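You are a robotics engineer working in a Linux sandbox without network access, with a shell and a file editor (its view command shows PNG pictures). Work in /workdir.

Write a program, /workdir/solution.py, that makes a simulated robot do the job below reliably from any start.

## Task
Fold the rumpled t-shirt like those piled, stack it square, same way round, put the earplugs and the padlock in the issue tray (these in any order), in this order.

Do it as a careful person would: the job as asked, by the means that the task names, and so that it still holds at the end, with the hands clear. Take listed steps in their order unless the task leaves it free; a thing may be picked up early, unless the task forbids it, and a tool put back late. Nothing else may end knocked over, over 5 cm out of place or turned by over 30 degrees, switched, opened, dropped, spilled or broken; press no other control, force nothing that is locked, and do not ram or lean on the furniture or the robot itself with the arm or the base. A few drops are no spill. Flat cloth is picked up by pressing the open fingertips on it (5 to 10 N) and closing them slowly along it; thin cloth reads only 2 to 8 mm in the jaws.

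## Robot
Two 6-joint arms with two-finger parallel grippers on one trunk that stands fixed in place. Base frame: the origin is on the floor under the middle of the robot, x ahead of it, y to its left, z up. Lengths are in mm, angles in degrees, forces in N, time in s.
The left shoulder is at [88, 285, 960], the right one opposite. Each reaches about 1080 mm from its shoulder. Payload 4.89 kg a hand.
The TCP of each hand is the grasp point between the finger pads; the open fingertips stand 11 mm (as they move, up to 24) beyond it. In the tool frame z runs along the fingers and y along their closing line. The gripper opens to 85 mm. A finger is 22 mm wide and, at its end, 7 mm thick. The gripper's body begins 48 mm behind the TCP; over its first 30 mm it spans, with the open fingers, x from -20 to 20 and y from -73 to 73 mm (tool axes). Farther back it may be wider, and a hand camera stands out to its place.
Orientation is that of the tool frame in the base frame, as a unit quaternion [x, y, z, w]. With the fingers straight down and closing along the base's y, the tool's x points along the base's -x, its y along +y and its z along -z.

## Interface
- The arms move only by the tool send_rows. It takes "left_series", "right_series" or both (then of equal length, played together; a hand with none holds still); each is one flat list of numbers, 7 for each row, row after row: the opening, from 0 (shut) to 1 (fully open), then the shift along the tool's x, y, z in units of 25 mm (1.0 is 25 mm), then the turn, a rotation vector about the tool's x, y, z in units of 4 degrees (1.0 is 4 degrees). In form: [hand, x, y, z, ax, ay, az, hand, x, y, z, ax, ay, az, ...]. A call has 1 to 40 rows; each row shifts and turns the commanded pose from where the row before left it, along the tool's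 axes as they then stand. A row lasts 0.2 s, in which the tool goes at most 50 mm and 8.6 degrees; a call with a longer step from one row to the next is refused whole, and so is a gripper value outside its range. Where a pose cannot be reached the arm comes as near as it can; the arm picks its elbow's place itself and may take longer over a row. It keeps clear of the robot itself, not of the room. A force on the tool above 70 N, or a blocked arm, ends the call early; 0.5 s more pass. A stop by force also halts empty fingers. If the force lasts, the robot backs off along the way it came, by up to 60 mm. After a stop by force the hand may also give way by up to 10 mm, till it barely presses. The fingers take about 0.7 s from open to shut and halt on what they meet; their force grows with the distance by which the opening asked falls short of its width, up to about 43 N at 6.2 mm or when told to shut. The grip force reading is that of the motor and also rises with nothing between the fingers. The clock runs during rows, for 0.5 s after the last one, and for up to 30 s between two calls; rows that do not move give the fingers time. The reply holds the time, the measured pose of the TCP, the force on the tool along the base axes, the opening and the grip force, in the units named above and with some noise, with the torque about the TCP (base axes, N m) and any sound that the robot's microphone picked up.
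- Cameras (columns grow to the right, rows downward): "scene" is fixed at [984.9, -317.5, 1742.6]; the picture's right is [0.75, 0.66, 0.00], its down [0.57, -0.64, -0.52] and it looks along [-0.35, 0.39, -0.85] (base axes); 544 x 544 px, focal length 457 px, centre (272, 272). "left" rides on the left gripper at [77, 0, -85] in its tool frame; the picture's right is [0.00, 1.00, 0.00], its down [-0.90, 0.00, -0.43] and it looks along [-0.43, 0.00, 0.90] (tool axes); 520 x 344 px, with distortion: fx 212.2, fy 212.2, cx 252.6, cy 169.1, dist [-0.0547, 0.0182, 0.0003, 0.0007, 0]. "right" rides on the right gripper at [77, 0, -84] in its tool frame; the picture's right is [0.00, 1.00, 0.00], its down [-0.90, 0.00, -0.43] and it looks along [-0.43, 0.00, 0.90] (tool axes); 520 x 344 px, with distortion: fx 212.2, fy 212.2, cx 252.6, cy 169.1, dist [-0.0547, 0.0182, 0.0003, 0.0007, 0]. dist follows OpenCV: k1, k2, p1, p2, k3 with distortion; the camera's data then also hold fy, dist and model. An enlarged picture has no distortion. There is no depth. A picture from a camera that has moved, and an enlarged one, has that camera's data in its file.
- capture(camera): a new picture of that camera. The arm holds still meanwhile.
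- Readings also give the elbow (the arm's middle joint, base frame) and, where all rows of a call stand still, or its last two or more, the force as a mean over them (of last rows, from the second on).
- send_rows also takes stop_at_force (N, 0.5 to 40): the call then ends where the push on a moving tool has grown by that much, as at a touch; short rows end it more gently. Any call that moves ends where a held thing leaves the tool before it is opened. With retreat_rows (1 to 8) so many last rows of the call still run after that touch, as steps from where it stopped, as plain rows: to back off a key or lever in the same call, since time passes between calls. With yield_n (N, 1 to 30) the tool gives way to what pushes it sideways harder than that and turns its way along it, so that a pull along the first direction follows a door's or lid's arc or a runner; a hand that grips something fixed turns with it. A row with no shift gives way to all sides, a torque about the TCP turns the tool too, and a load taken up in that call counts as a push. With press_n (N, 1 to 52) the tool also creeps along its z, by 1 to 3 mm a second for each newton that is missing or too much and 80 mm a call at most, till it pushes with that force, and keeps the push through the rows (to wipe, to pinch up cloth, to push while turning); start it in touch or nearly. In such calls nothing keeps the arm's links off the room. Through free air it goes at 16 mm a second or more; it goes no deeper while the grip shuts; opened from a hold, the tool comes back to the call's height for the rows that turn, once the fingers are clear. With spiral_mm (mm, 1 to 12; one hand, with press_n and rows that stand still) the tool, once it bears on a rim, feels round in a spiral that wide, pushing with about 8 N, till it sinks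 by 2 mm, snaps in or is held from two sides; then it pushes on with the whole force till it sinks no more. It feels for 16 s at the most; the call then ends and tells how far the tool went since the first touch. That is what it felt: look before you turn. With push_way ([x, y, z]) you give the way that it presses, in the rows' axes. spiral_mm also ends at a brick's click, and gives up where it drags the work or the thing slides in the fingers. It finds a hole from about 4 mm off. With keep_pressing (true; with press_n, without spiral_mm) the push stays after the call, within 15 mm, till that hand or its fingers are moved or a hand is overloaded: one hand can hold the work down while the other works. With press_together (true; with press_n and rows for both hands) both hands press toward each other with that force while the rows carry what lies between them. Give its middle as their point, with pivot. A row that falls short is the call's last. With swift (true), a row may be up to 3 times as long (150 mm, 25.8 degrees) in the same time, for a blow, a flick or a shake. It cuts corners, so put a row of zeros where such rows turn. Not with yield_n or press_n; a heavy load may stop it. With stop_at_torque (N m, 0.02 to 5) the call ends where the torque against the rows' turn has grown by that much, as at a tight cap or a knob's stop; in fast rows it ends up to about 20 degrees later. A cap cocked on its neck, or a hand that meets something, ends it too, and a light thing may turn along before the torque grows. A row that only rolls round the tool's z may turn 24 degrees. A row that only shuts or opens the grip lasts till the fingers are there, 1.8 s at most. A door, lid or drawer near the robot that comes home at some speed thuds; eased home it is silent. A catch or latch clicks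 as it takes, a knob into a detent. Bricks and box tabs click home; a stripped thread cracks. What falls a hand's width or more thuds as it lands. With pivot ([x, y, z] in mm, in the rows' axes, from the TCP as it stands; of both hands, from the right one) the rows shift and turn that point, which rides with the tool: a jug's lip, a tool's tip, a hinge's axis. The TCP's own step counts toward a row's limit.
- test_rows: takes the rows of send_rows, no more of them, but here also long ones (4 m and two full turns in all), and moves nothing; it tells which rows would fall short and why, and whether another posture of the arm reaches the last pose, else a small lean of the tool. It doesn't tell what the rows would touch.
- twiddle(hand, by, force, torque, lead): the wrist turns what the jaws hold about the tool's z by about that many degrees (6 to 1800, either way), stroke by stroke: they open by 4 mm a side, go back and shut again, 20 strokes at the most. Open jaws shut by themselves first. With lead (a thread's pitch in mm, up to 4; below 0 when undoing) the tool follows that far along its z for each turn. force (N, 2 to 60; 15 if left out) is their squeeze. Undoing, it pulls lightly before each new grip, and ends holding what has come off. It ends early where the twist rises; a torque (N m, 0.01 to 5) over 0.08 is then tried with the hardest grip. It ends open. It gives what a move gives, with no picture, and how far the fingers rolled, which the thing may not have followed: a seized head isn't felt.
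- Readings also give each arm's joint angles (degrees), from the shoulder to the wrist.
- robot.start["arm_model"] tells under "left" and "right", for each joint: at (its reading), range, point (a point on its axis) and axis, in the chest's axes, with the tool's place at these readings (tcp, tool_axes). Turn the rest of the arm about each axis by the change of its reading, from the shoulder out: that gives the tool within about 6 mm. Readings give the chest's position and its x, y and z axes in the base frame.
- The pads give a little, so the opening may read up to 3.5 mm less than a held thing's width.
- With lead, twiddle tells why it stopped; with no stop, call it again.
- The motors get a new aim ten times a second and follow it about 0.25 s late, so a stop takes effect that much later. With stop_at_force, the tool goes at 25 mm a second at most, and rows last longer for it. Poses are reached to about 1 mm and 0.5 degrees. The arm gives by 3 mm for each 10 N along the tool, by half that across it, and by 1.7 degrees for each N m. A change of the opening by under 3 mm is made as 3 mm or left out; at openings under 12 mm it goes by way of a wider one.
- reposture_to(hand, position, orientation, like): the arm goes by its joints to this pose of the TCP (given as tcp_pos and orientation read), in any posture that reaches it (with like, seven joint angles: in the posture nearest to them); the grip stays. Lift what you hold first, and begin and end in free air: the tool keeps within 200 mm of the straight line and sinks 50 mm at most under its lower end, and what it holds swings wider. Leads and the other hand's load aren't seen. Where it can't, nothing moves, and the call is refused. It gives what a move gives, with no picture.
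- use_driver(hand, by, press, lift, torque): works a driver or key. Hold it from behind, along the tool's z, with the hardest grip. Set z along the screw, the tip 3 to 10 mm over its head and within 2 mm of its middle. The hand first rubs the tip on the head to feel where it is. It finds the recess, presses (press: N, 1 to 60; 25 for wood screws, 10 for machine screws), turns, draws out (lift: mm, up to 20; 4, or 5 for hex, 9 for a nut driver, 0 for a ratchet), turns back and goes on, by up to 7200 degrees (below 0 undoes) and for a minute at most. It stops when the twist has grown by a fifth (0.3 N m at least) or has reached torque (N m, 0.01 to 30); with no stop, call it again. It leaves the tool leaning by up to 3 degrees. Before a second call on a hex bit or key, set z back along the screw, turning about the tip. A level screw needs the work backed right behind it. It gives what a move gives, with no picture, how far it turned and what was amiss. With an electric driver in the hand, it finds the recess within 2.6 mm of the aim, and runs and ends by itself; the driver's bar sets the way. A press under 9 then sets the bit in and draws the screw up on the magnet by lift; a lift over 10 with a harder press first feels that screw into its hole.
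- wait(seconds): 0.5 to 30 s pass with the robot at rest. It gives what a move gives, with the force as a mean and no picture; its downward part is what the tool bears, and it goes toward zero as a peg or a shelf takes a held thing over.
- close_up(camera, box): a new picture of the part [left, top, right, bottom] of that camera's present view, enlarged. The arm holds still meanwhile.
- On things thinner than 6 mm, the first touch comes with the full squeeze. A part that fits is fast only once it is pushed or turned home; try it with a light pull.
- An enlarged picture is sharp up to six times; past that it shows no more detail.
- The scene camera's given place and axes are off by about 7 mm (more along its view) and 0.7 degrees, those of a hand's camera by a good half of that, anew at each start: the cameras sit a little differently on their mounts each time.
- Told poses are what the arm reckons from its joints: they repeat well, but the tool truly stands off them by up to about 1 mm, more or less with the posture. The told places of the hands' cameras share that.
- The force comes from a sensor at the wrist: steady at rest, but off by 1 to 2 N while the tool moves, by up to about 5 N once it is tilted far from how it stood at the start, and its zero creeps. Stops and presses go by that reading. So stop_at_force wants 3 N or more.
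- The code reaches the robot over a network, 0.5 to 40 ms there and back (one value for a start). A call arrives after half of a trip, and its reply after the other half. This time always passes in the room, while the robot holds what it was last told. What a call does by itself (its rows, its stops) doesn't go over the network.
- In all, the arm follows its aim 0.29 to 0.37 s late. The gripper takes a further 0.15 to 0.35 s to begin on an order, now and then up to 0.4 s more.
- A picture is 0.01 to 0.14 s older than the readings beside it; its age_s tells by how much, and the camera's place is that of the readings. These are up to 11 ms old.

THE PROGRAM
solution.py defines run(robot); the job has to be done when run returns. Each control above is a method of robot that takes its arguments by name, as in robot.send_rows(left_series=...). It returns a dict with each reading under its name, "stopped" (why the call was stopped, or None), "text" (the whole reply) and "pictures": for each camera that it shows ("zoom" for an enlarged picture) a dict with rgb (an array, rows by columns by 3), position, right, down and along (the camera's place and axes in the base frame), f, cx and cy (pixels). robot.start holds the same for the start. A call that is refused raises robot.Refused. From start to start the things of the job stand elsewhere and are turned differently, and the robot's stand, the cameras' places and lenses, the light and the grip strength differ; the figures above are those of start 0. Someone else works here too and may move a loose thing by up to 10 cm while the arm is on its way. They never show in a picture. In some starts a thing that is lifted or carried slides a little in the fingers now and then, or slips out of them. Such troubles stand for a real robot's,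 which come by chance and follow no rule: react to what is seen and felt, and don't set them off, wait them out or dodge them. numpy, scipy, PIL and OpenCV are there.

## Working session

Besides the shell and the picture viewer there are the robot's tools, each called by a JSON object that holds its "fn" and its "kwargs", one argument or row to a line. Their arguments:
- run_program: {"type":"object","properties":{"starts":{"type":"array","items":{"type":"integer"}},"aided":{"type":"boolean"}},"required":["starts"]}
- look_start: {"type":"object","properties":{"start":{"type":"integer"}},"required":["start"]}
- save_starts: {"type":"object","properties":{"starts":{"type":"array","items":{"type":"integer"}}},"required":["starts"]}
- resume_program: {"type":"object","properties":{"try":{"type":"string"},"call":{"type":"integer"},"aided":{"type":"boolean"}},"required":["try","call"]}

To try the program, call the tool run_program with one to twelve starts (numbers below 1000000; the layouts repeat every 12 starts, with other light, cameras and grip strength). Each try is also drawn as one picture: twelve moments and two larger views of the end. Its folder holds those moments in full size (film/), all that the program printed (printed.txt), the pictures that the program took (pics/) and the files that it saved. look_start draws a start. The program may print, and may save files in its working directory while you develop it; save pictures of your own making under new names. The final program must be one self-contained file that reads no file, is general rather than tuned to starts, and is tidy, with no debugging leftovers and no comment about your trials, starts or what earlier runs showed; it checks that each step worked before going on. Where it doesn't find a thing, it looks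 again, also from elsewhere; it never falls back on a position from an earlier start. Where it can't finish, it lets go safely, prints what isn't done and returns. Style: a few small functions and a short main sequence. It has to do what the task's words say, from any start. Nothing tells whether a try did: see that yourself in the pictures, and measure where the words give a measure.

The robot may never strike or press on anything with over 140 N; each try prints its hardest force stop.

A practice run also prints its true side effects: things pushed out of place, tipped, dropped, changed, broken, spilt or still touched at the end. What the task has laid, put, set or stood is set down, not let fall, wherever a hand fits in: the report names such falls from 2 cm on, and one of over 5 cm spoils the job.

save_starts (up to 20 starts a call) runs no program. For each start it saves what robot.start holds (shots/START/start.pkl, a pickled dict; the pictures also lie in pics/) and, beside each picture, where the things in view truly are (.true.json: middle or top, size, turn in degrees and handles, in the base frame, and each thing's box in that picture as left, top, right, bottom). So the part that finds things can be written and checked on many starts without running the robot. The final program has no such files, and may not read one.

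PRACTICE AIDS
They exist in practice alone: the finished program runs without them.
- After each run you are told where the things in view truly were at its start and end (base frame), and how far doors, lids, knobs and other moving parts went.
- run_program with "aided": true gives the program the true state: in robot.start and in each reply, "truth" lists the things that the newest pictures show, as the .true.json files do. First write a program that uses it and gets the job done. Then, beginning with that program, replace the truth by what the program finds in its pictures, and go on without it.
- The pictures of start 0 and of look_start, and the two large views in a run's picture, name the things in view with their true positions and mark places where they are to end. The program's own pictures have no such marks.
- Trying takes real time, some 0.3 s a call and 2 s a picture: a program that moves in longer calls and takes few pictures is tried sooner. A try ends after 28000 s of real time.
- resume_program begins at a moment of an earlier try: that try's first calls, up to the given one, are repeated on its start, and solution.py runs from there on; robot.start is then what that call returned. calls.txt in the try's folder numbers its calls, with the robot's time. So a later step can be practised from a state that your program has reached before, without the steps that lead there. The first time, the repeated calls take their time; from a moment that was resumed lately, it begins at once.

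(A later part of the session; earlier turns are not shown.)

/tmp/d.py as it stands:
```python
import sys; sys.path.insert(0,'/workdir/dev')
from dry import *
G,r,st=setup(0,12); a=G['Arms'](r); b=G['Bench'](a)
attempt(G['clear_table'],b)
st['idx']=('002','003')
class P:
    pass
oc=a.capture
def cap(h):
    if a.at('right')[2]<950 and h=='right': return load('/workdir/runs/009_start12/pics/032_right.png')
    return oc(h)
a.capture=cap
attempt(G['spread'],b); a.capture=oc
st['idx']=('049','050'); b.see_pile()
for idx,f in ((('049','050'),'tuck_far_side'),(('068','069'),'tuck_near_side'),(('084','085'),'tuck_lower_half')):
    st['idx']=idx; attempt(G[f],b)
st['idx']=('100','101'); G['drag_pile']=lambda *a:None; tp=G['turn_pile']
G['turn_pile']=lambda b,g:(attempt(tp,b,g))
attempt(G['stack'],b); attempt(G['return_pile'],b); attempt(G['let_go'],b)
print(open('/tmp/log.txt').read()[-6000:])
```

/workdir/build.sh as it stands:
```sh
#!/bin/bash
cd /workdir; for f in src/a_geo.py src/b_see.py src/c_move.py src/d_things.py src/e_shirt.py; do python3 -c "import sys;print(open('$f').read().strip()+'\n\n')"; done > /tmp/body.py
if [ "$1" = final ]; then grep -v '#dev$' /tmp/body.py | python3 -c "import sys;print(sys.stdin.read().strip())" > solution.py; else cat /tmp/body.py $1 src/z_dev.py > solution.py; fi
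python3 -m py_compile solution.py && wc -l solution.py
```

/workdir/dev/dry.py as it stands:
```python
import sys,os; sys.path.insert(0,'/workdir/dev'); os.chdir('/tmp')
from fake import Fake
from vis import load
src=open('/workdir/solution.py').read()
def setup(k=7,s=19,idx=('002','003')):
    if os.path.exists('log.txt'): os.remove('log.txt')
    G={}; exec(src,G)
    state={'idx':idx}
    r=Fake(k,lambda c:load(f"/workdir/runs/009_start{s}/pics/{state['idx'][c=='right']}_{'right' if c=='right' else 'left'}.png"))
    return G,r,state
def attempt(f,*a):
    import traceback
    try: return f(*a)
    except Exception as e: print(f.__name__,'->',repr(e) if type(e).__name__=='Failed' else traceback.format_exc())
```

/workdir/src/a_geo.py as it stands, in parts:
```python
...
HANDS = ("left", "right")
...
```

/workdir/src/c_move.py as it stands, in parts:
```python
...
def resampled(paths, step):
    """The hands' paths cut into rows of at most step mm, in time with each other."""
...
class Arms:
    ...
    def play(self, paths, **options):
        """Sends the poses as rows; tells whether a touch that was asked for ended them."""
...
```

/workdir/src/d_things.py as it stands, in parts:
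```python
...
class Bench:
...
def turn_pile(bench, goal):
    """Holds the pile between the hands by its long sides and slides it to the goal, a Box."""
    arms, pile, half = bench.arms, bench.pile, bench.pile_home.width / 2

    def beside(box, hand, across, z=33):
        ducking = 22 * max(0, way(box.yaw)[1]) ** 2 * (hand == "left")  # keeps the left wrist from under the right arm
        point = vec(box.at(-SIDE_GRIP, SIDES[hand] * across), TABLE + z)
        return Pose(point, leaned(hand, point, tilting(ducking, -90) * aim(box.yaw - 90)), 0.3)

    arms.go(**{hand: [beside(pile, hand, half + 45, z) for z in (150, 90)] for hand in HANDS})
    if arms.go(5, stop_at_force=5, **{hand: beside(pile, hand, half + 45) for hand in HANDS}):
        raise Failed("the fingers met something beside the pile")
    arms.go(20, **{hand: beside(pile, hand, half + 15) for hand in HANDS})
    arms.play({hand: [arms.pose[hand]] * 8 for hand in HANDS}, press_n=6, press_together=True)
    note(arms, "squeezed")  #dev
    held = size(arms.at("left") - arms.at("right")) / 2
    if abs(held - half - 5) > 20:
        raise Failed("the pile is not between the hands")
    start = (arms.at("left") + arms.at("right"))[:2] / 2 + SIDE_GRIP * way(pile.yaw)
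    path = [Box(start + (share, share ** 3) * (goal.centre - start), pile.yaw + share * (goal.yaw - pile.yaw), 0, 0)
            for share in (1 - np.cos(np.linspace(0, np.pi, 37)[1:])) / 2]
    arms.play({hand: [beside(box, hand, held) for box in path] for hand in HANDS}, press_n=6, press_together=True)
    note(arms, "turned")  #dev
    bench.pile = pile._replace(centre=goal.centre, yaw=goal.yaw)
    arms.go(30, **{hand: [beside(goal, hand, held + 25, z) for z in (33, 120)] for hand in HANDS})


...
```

```bash
cd /workdir; python3 - <<'E'
p='src/d_things.py'; s=open(p).read()
s=s.replace("""    arms.play({hand: [beside(box, hand, held) for box in path] for hand in HANDS}, press_n=6, press_together=True)
""","""    rows = resampled({hand: [arms.pose[hand]] + [beside(box, hand, held) for box in path] for hand in HANDS}, 49)
    arms.play({hand: rows[hand][1:] for hand in HANDS}, press_n=6, press_together=True)
""").replace("np.linspace(0, np.pi, 37)","np.linspace(0, np.pi, 35)")
open(p,'w').write(s)
E
./build.sh; python3 /tmp/d.py 2>&1 | tail -40 | cut -c1-220
```

```text
840 solution.py
    fold1 own [[758, 264, 743], [861, 79, 755], [821, 199, 741], [827, 369, 741]] neck [894, 227, 742] open 0.26 top 804.0
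#100 t=129.0 w=4 far fold ([945.  91.] 90.0)
#100 t=129.0 w=4 line ([662. 395.] [ 662. -246.] 641)
#103 t=136.3 w=4 touch | l [662, 371, 748] F[0, 0, 0] w42.5 g20 | r [662, -222, 748] F[0, 0, 0] w42.5 g20
#104 t=137.6 w=4 shut | l [680, 371, 748] F[0, 0, 0] w3 g20 | r [680, -222, 748] F[0, 0, 0] w3 g20
#105 t=141.1 w=4 carried | l [864, 371, 962] F[0, 0, 0] w3 g20 | r [864, -222, 962] F[0, 0, 0] w3 g20
#106 t=143.8 w=4 taut | l [864, 415, 962] F[0, 0, 0] w3 g20 | r [864, -266, 962] F[0, 0, 0] w3 g20
#107 t=147.3 w=4 carried | l [668, 415, 775] F[0, 0, 0] w3 g20 | r [668, -266, 775] F[0, 0, 0] w3 g20
    fold2 own [[758, 264, 743], [861, 79, 755], [821, 199, 741], [827, 369, 741]] neck [894, 227, 742] open 0.26 top 804.0
#113 t=152.0 w=4 strip (centre=([807.,  75.]), yaw=89.3, length=(643.7), width=(266.0))
#113 t=152.0 w=4 across ([674.  68.] [941.  65.] 267)
#116 t=160.7 w=4 touch | l [916, 26, 748] F[0, 0, 0] w42.5 g20 | r [697, 28, 748] F[0, 0, 0] w42.5 g20
#117 t=162.0 w=4 shut | l [917, 44, 748] F[0, 0, 0] w3 g20 | r [698, 46, 748] F[0, 0, 0] w3 g20
#118 t=166.5 w=4 carried | l [920, 301, 1066] F[0, 0, 0] w3 g20 | r [701, 303, 1066] F[0, 0, 0] w3 g20
    hang3 own [[758, 264, 743], [861, 79, 755], [821, 199, 741], [827, 369, 741]] neck [894, 227, 742] open 0.26 top 804.0
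#120 t=171.2 w=4 carried | l [916, 26, 780] F[0, 0, 0] w3 g20 | r [697, 28, 780] F[0, 0, 0] w3 g20
    packet own [[758, 264, 743], [861, 79, 755], [821, 199, 741], [827, 369, 741]] neck [894, 227, 742] open 0.26 top 804.0 corners [[944, 380, 748], [797, 382, 749], [842, -127, 754], [895, -108, 762]]
#127 t=175.9 w=5 packet (centre=([811., 210.]), yaw=92.3, length=(374.1), width=(280.0))
#131 t=185.5 w=5 squeezed | l [924, -209, 773] F[0, 0, 0] w25.5 g20 | r [979, -525, 773] F[0, 0, 0] w25.5 g20
#132 t=192.8 w=5 turned | l [668, -224, 773] F[0, 0, 0] w25.5 g20 | r [989, -210, 773] F[0, 0, 0] w25.5 g20
#136 t=197.8 w=5 pile (centre=([ 994., -371.]), yaw=7.8, length=357.9, width=291.2)
#136 t=197.8 w=5 across ([672.  89.] [962. 101.] 291)
#139 t=206.3 w=5 touch | l [707, 50, 748] F[0, 0, 0] w42.5 g20 | r [930, 59, 748] F[0, 0, 0] w42.5 g20
#140 t=207.0 w=5 shut | l [707, 50, 748] F[0, 0, 0] w3 g20 | r [930, 59, 748] F[0, 0, 0] w3 g20
#142 t=221.0 w=5 slid | l [823, -280, 819] F[0, 0, 0] w3 g20 | r [854, -505, 819] F[0, 0, 0] w3 g20
#147 t=227.3 w=5 pile (centre=([ 994., -371.]), yaw=7.8, length=357.9, width=291.2)
    stacked own [[758, 264, 743], [861, 79, 755], [821, 199, 741], [827, 369, 741]] neck [894, 227, 742] open 0.26 top 804.0 corners [[944, 380, 748], [797, 382, 749], [842, -127, 754], [895, -108, 762]]
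#151 t=228.2 w=5 pile (centre=([ 994., -371.]), yaw=7.8, length=357.9, width=291.2)
#155 t=237.2 w=5 pushed | l [690, 380, 1255] F[0, 0, 0] w85.0 g20 | r [1013, -508, 762] F[0, 0, 0] w72.25 g20
#159 t=242.2 w=6 pile (centre=([ 994., -371.]), yaw=7.8, length=357.9, width=291.2)
#163 t=251.2 w=6 pushed | l [690, 380, 1255] F[0, 0, 0] w85.0 g20 | r [1013, -508, 762] F[0, 0, 0] w72.25 g20
#167 t=256.2 w=6 pile (centre=([ 994., -371.]), yaw=7.8, length=357.9, width=291.2)
#171 t=265.2 w=6 pushed | l [690, 380, 1255] F[0, 0, 0] w85.0 g20 | r [1013, -508, 762] F[0, 0, 0] w72.25 g20
#175 t=270.2 w=6 pile (centre=([ 994., -371.]), yaw=7.8, length=357.9, width=291.2)
#179 t=279.2 w=6 pushed | l [690, 380, 1255] F[0, 0, 0] w85.0 g20 | r [1013, -508, 762] F[0, 0, 0] w72.25 g20
#183 t=284.2 w=6 pile (centre=([ 994., -371.]), yaw=7.8, length=357.9, width=291.2)
#187 t=293.2 w=6 pushed | l [690, 380, 1255] F[0, 0, 0] w85.0 g20 | r [1013, -508, 762] F[0, 0, 0] w72.25 g20
#191 t=298.2 w=6 pile (centre=([ 994., -371.]), yaw=7.8, length=357.9, width=291.2)
#195 t=307.2 w=6 pushed | l [690, 380, 1255] F[0, 0, 0] w85.0 g20 | r [1013, -508, 762] F[0, 0, 0] w72.25 g20
```

{"fn": "run_program", "kwargs": {
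  "starts": [60,61,62,63,64,65,66,67,68,69,70,71],
  "aided": true
}}

```text
start 60: the program ran to its end; ended at 144 s after 106 calls; force stops 0; side effects: shirt pile was pushed out of place; work shirt is still touched; picture: runs/020_start60/film.png
truly, at the start (base frame, mm): rumpled orange t-shirt middle [859.0, 139.0, 759.0], its own corners (two of the hem, then the upper outer ends) [[758.0, 264.0, 743.0], [861.0, 79.0, 755.0], [821.0, 199.0, 741.0], [827.0, 369.0, 741.0]], the middle of its top edge [894.0, 227.0, 742.0], 26% lying open; earplugs middle [666.0, -253.0, 751.0], turned -71.0 degrees; issue tray top [812.0, 546.0, 744.0], turned -70.0 degrees; padlock middle [685.0, -85.0, 750.0], turned 17.0 degrees; issue tray middle [812.0, 546.0, 757.0], turned -70.0 degrees; folded orange t-shirt middle [934.0, -356.0, 769.0], turned -81.0 degrees
truly, at the end (base frame, mm): rumpled orange t-shirt middle [825.0, 309.0, 780.0], its own corners (two of the hem, then the upper outer ends) [[931.0, 357.0, 741.0], [773.0, 235.0, 742.0], [872.0, 326.0, 744.0], [925.0, 357.0, 778.0]], the middle of its top edge [872.0, 275.0, 776.0], 11% lying open; earplugs middle [661.0, -507.0, 751.0], turned -90.0 degrees; issue tray top [811.0, 563.0, 744.0], turned -90.0 degrees; padlock middle [663.0, -393.0, 750.0], turned 0.0 degrees; issue tray middle [811.0, 563.0, 757.0], turned -90.0 degrees
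Not done: spread: stopped in row 22 (right hand): the held thing left the tool; the commanded pose is now the measured one

start 61: the program ran to its end; ended at 243 s after 131 calls; force stops 0; side effects: work shirt is still touched; picture: runs/020_start61/film.png
truly, at the start (base frame, mm): rumpled orange t-shirt middle [867.0, 0.0, 759.0], its own corners (two of the hem, then the upper outer ends) [[783.0, 136.0, 743.0], [863.0, -60.0, 755.0], [837.0, 64.0, 741.0], [865.0, 232.0, 741.0]], the middle of its top edge [913.0, 83.0, 742.0], 25% lying open; earplugs middle [752.0, -313.0, 751.0], turned -88.0 degrees; issue tray top [941.0, 336.0, 744.0], turned -92.0 degrees; padlock middle [712.0, -486.0, 750.0], turned -170.0 degrees
truly, at the end (base frame, mm): rumpled orange t-shirt middle [852.0, 254.0, 757.0], its own corners (two of the hem, then the upper outer ends) [[688.0, 330.0, 742.0], [1012.0, 295.0, 742.0], [878.0, 335.0, 741.0], [809.0, 356.0, 741.0]], the middle of its top edge [854.0, 435.0, 742.0], 33% lying open; earplugs middle [714.0, -413.0, 751.0], turned -90.0 degrees; issue tray top [942.0, 567.0, 744.0], turned -90.0 degrees; padlock middle [711.0, -524.0, 750.0], turned 180.0 degrees
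Not done: tuck lower half: a pose is out of reach

start 62: the program ran to its end; ended at 76 s after 65 calls; force stops 0; side effects: work shirt is still touched; picture: runs/020_start62/film.png
truly, at the start (base frame, mm): rumpled orange t-shirt middle [821.0, 0.0, 759.0], its own corners (two of the hem, then the upper outer ends) [[756.0, 146.0, 743.0], [808.0, -59.0, 755.0], [800.0, 68.0, 741.0], [850.0, 230.0, 741.0]], the middle of its top edge [877.0, 75.0, 742.0], 26% lying open; earplugs middle [664.0, -359.0, 751.0], turned -95.0 degrees; issue tray top [810.0, 367.0, 744.0], turned -57.0 degrees; padlock middle [679.0, -541.0, 750.0], turned -178.0 degrees; issue tray middle [810.0, 367.0, 757.0], turned -57.0 degrees; folded orange t-shirt middle [931.0, -486.0, 769.0], turned -98.0 degrees
truly, at the end (base frame, mm): rumpled orange t-shirt middle [890.0, 42.0, 779.0], its own corners (two of the hem, then the upper outer ends) [[735.0, 160.0, 742.0], [834.0, -25.0, 757.0], [801.0, 90.0, 741.0], [1041.0, 259.0, 830.0]], the middle of its top edge [964.0, 163.0, 743.0], 27% lying open; earplugs middle [665.0, -409.0, 751.0], turned -90.0 degrees; issue tray top [809.0, 565.0, 744.0], turned -90.0 degrees; padlock middle [679.0, -541.0, 750.0], turned -178.0 degrees; issue tray middle [809.0, 565.0, 757.0], turned -90.0 degrees
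Not done: spread: a pose is out of reach

start 63: the program ran to its end; ended at 576 s after 333 calls; force stops 0; side effects: none; picture: runs/020_start63/film.png
truly, at the start (base frame, mm): rumpled orange t-shirt middle [771.0, 103.0, 759.0], its own corners (two of the hem, then the upper outer ends) [[691.0, 241.0, 743.0], [764.0, 43.0, 755.0], [743.0, 168.0, 741.0], [776.0, 335.0, 741.0]], the middle of its top edge [819.0, 184.0, 742.0], 26% lying open; earplugs middle [630.0, -181.0, 751.0], turned -77.0 degrees; issue tray top [852.0, 445.0, 744.0], turned -107.0 degrees; padlock middle [636.0, -393.0, 750.0], turned -179.0 degrees; issue tray middle [852.0, 445.0, 757.0], turned -107.0 degrees
truly, at the end (base frame, mm): rumpled orange t-shirt middle [890.0, -385.0, 791.0], its own corners (two of the hem, then the upper outer ends) [[995.0, -229.0, 780.0], [1035.0, -510.0, 784.0], [986.0, -353.0, 785.0], [945.0, -417.0, 799.0]], the middle of its top edge [1070.0, -323.0, 785.0], 32% lying open; earplugs middle [902.0, 445.0, 755.0], turned -107.0 degrees; issue tray top [855.0, 452.0, 744.0], turned -106.0 degrees; padlock middle [809.0, 455.0, 754.0], turned 163.0 degrees

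start 64: the program ran to its end; ended at 437 s after 237 calls; force stops 0; side effects: shirt pile was pushed out of place; picture: runs/020_start64/film.png
truly, at the start (base frame, mm): rumpled orange t-shirt middle [777.0, -17.0, 759.0], its own corners (two of the hem, then the upper outer ends) [[667.0, 100.0, 743.0], [784.0, -77.0, 755.0], [735.0, 40.0, 741.0], [729.0, 210.0, 741.0]], the middle of its top edge [805.0, 73.0, 742.0], 26% lying open; earplugs middle [643.0, -306.0, 751.0], turned -99.0 degrees; issue tray top [751.0, 359.0, 744.0], turned -60.0 degrees; padlock middle [640.0, -533.0, 750.0], turned -169.0 degrees; issue tray middle [751.0, 359.0, 757.0], turned -60.0 degrees
truly, at the end (base frame, mm): rumpled orange t-shirt middle [922.0, -482.0, 788.0], its own corners (two of the hem, then the upper outer ends) [[1000.0, -327.0, 788.0], [1077.0, -612.0, 758.0], [1062.0, -500.0, 787.0], [1021.0, -398.0, 786.0]], the middle of its top edge [1095.0, -442.0, 781.0], 33% lying open; earplugs middle [605.0, -415.0, 751.0], turned -90.0 degrees; issue tray top [750.0, 565.0, 744.0], turned -90.0 degrees; padlock middle [606.0, -527.0, 750.0], turned 180.0 degrees; folded orange t-shirt middle [932.0, -477.0, 769.0], turned -78.0 degrees; folded orange t-shirt middle [945.0, -470.0, 749.0], turned -74.0 degrees
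Not done: return pile: the pile does not go back to its place

start 65: the program ran to its end; ended at 479 s after 258 calls; force stops 0; side effects: none; picture: runs/020_start65/film.png
truly, at the start (base frame, mm): rumpled orange t-shirt middle [726.0, 194.0, 759.0], its own corners (two of the hem, then the upper outer ends) [[620.0, 313.0, 743.0], [732.0, 133.0, 755.0], [686.0, 252.0, 741.0], [685.0, 422.0, 741.0]], the middle of its top edge [757.0, 283.0, 742.0], 26% lying open; earplugs middle [621.0, -187.0, 751.0], turned -90.0 degrees; issue tray top [769.0, 557.0, 744.0], turned -72.0 degrees; padlock middle [619.0, -295.0, 750.0], turned -178.0 degrees; issue tray middle [769.0, 557.0, 757.0], turned -72.0 degrees; folded orange t-shirt middle [860.0, -294.0, 769.0], turned -92.0 degrees
truly, at the end (base frame, mm): rumpled orange t-shirt middle [833.0, -266.0, 790.0], its own corners (two of the hem, then the upper outer ends) [[970.0, -161.0, 786.0], [944.0, -397.0, 795.0], [930.0, -276.0, 784.0], [907.0, -304.0, 797.0]], the middle of its top edge [1005.0, -248.0, 781.0], 30% lying open; earplugs middle [615.0, -419.0, 751.0], turned -90.0 degrees; issue tray top [768.0, 565.0, 744.0], turned -90.0 degrees; padlock middle [615.0, -528.0, 750.0], turned -180.0 degrees; folded orange t-shirt middle [843.0, -267.0, 769.0], turned -95.0 degrees; folded orange t-shirt middle [875.0, -263.0, 749.0], turned -88.0 degrees
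Not done: return pile: the pile does not go back to its place

start 66: the program ran to its end; ended at 474 s after 248 calls; force stops 0; side effects: shirt pile was pushed out of place; picture: runs/020_start66/film.png
truly, at the start (base frame, mm): rumpled orange t-shirt middle [846.0, 115.0, 759.0], its own corners (two of the hem, then the upper outer ends) [[754.0, 246.0, 743.0], [844.0, 54.0, 755.0], [812.0, 177.0, 741.0], [830.0, 346.0, 741.0]], the middle of its top edge [886.0, 200.0, 742.0], 26% lying open; earplugs middle [697.0, -318.0, 751.0], turned -79.0 degrees; issue tray top [881.0, 445.0, 744.0], turned -83.0 degrees; padlock middle [707.0, -433.0, 750.0], turned 176.0 degrees
truly, at the end (base frame, mm): rumpled orange t-shirt middle [893.0, -357.0, 788.0], its own corners (two of the hem, then the upper outer ends) [[1018.0, -233.0, 786.0], [967.0, -555.0, 742.0], [1007.0, -436.0, 791.0], [1015.0, -327.0, 786.0]], the middle of its top edge [1078.0, -370.0, 781.0], 34% lying open; earplugs middle [664.0, -414.0, 751.0], turned -90.0 degrees; issue tray top [880.0, 568.0, 744.0], turned -90.0 degrees; padlock middle [661.0, -524.0, 750.0], turned 180.0 degrees; folded orange t-shirt middle [910.0, -359.0, 769.0], turned -95.0 degrees; folded orange t-shirt middle [923.0, -358.0, 749.0], turned -93.0 degrees
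Not done: return pile: the pile does not go back to its place

start 67: the program ran to its end; ended at 421 s after 233 calls; force stops 0; side effects: none; picture: runs/020_start67/film.png
truly, at the start (base frame, mm): rumpled orange t-shirt middle [792.0, 136.0, 759.0], its own corners (two of the hem, then the upper outer ends) [[678.0, 249.0, 743.0], [802.0, 76.0, 755.0], [748.0, 191.0, 741.0], [736.0, 361.0, 741.0]], the middle of its top edge [817.0, 227.0, 742.0], 25% lying open; earplugs middle [675.0, -257.0, 751.0], turned 127.0 degrees; issue tray top [770.0, 555.0, 744.0], turned -90.0 degrees; padlock middle [686.0, -355.0, 750.0], turned -174.0 degrees; issue tray middle [770.0, 555.0, 757.0], turned -90.0 degrees
truly, at the end (base frame, mm): rumpled orange t-shirt middle [889.0, -330.0, 786.0], its own corners (two of the hem, then the upper outer ends) [[992.0, -153.0, 749.0], [1006.0, -472.0, 787.0], [1010.0, -342.0, 791.0], [986.0, -318.0, 794.0]], the middle of its top edge [1075.0, -306.0, 781.0], 34% lying open; earplugs middle [656.0, -415.0, 751.0], turned 90.0 degrees; issue tray top [770.0, 555.0, 744.0], turned -90.0 degrees; padlock middle [658.0, -526.0, 750.0], turned -180.0 degrees; folded orange t-shirt middle [914.0, -340.0, 769.0], turned -92.0 degrees; folded orange t-shirt middle [936.0, -334.0, 749.0], turned -88.0 degrees
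Not done: return pile: the pile does not go back to its place

start 68: the program ran to its end; ended at 389 s after 215 calls; force stops 0; side effects: shirt pile was pushed out of place; picture: runs/020_start68/film.png
truly, at the start (base frame, mm): rumpled orange t-shirt middle [728.0, 80.0, 759.0], its own corners (two of the hem, then the upper outer ends) [[628.0, 205.0, 743.0], [730.0, 20.0, 755.0], [690.0, 140.0, 741.0], [698.0, 311.0, 741.0]], the middle of its top edge [763.0, 168.0, 742.0], 25% lying open; earplugs middle [663.0, -265.0, 751.0], turned -82.0 degrees; issue tray top [820.0, 431.0, 744.0], turned -93.0 degrees; padlock middle [632.0, -387.0, 750.0], turned -178.0 degrees; issue tray middle [820.0, 431.0, 757.0], turned -93.0 degrees; folded orange t-shirt middle [897.0, -380.0, 769.0], turned -91.0 degrees; folded orange t-shirt middle [914.0, -390.0, 749.0], turned -94.0 degrees
truly, at the end (base frame, mm): rumpled orange t-shirt middle [865.0, -238.0, 784.0], its own corners (two of the hem, then the upper outer ends) [[972.0, -27.0, 742.0], [969.0, -459.0, 741.0], [988.0, -291.0, 785.0], [962.0, -204.0, 791.0]], the middle of its top edge [1037.0, -203.0, 781.0], 35% lying open; earplugs middle [607.0, -414.0, 751.0], turned -90.0 degrees; issue tray top [821.0, 563.0, 744.0], turned -90.0 degrees; padlock middle [609.0, -526.0, 750.0], turned 180.0 degrees
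Not done: return pile: the pile cannot be seen

start 69: the program ran to its end; ended at 105 s after 82 calls; force stops 0; side effects: shirt pile was pushed out of place; picture: runs/020_start69/film.png
truly, at the start (base frame, mm): rumpled orange t-shirt middle [886.0, 98.0, 759.0], its own corners (two of the hem, then the upper outer ends) [[816.0, 242.0, 743.0], [876.0, 39.0, 755.0], [863.0, 165.0, 741.0], [908.0, 330.0, 741.0]], the middle of its top edge [940.0, 176.0, 742.0], 25% lying open; earplugs middle [723.0, -282.0, 751.0], turned -74.0 degrees; issue tray top [895.0, 442.0, 744.0], turned -113.0 degrees; padlock middle [725.0, -446.0, 750.0], turned -173.0 degrees; folded orange t-shirt middle [976.0, -377.0, 769.0], turned -82.0 degrees; folded orange t-shirt middle [993.0, -374.0, 749.0], turned -85.0 degrees
truly, at the end (base frame, mm): rumpled orange t-shirt middle [956.0, 146.0, 758.0], its own corners (two of the hem, then the upper outer ends) [[794.0, 256.0, 742.0], [900.0, 75.0, 757.0], [863.0, 188.0, 741.0], [1095.0, 383.0, 742.0]], the middle of its top edge [1006.0, 295.0, 746.0], 30% lying open; earplugs middle [712.0, -416.0, 751.0], turned -90.0 degrees; issue tray top [895.0, 570.0, 744.0], turned -90.0 degrees; padlock middle [711.0, -527.0, 750.0], turned -180.0 degrees; issue tray middle [895.0, 570.0, 757.0], turned -90.0 degrees
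Not done: spread: a pose is out of reach

start 70: the program ran to its end; ended at 402 s after 209 calls; force stops 0; side effects: none; picture: runs/020_start70/film.png
truly, at the start (base frame, mm): rumpled orange t-shirt middle [855.0, 205.0, 759.0], its own corners (two of the hem, then the upper outer ends) [[749.0, 325.0, 743.0], [860.0, 144.0, 755.0], [815.0, 263.0, 741.0], [814.0, 433.0, 741.0]], the middle of its top edge [887.0, 294.0, 742.0], 26% lying open; earplugs middle [745.0, -109.0, 751.0], turned -113.0 degrees; issue tray top [832.0, 600.0, 744.0], turned -64.0 degrees; padlock middle [762.0, -294.0, 750.0], turned 169.0 degrees; issue tray middle [832.0, 600.0, 757.0], turned -64.0 degrees
truly, at the end (base frame, mm): rumpled orange t-shirt middle [1044.0, -232.0, 787.0], its own corners (two of the hem, then the upper outer ends) [[1110.0, -14.0, 751.0], [1158.0, -385.0, 762.0], [1181.0, -311.0, 787.0], [1157.0, -206.0, 785.0]], the middle of its top edge [1211.0, -193.0, 781.0], 34% lying open; earplugs middle [701.0, -417.0, 751.0], turned -91.0 degrees; issue tray top [832.0, 600.0, 744.0], turned -64.0 degrees; padlock middle [704.0, -529.0, 750.0], turned -180.0 degrees; folded orange t-shirt middle [1057.0, -233.0, 769.0], turned -87.0 degrees; folded orange t-shirt middle [1064.0, -230.0, 749.0], turned -86.0 degrees
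Not done: return pile: a pose is out of reach

start 71: the program ran to its end; ended at 444 s after 243 calls; force stops 0; side effects: shirt pile was pushed out of place; picture: runs/020_start71/film.png
truly, at the start (base frame, mm): rumpled orange t-shirt middle [774.0, -9.0, 759.0], its own corners (two of the hem, then the upper outer ends) [[655.0, 98.0, 743.0], [787.0, -68.0, 755.0], [727.0, 44.0, 741.0], [706.0, 213.0, 741.0]], the middle of its top edge [795.0, 84.0, 742.0], 26% lying open; earplugs middle [649.0, -249.0, 751.0], turned 115.0 degrees; issue tray top [721.0, 385.0, 744.0], turned -57.0 degrees; padlock middle [628.0, -511.0, 750.0], turned 164.0 degrees; issue tray middle [721.0, 385.0, 757.0], turned -57.0 degrees
truly, at the end (base frame, mm): rumpled orange t-shirt middle [1010.0, -364.0, 786.0], its own corners (two of the hem, then the upper outer ends) [[972.0, -139.0, 742.0], [1216.0, -460.0, 742.0], [1112.0, -310.0, 785.0], [1080.0, -277.0, 791.0]], the middle of its top edge [1112.0, -225.0, 781.0], 35% lying open; earplugs middle [610.0, -412.0, 751.0], turned 90.0 degrees; issue tray top [722.0, 566.0, 744.0], turned -90.0 degrees; padlock middle [610.0, -524.0, 750.0], turned -180.0 degrees; folded orange t-shirt middle [1023.0, -364.0, 769.0], turned -53.0 degrees; folded orange t-shirt middle [1030.0, -365.0, 749.0], turned -55.0 degrees
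Not done: return pile: a pose is out of reach
```

```bash
cd /workdir; python3 dev/nums.py 020; python3 dev/st.py 020 laid,spread,fold1,fold2,hang3,packet,stacked 7 3 63,64,65,66
```

```text
60
61 len 583 | seam yaw 90.7 neck -264 H2 5 line 646 | fold1 yaw 88.2 neck -143 H2 -101 | strip 672x286 top y 446 neck -5 z 763
62
63 len 563 | seam yaw 94.0 neck -238 H2 -3 line 647 | fold1 yaw 88.4 neck -161 H2 -97 | strip 674x282 top y 433 neck -28 z 772 | packet 368x304 neck -33 z 799 hem y 158,222
64 len 547 | seam yaw 90.7 neck -267 H2 -8 line 635 | fold1 yaw 91.1 neck -130 H2 -101 | strip 668x288 top y 456 neck 9 z 769 | packet 372x320 neck -5 z 790 hem y 272,246
65 len 622 | seam yaw 94.9 neck -266 H2 -8 line 648 | fold1 yaw 90.1 neck -150 H2 -100 | strip 669x280 top y 420 neck -19 z 765 | packet 362x314 neck -25 z 788 hem y 266,242
66 len 581 | seam yaw 89.9 neck -268 H2 -6 line 644 | fold1 yaw 90.5 neck -140 H2 -96 | strip 676x288 top y 450 neck -2 z 771 | packet 376x354 neck -14 z 787 hem y 268,261
67 len 561 | seam yaw 94.7 neck -232 H2 4 line 622 | fold1 yaw 89.4 neck -146 H2 -110 | strip 676x288 top y 448 neck -12 z 783 | packet 381x318 neck -28 z 786 hem y 266,269
68 len 556 | seam yaw 93.8 neck -236 H2 0 line 645 | fold1 yaw 90.1 neck -149 H2 -99 | strip 678x284 top y 427 neck -17 z 764 | packet 370x328 neck -46 z 780 hem y 248,245
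69
70 len 543 | seam yaw 90.5 neck -300 H2 -10 line 621 | fold1 yaw 93.6 neck -156 H2 -110 | strip 668x286 top y 457 neck -13 z 767 | packet 359x318 neck -46 z 793 hem y 269,210
71 len 547 | seam yaw 97.4 neck -230 H2 1 line 629 | fold1 yaw 90.3 neck -171 H2 -107 | strip 677x288 top y 439 neck -33 z 764 | packet 360x332 neck -59 z 812 hem y 211,249
```

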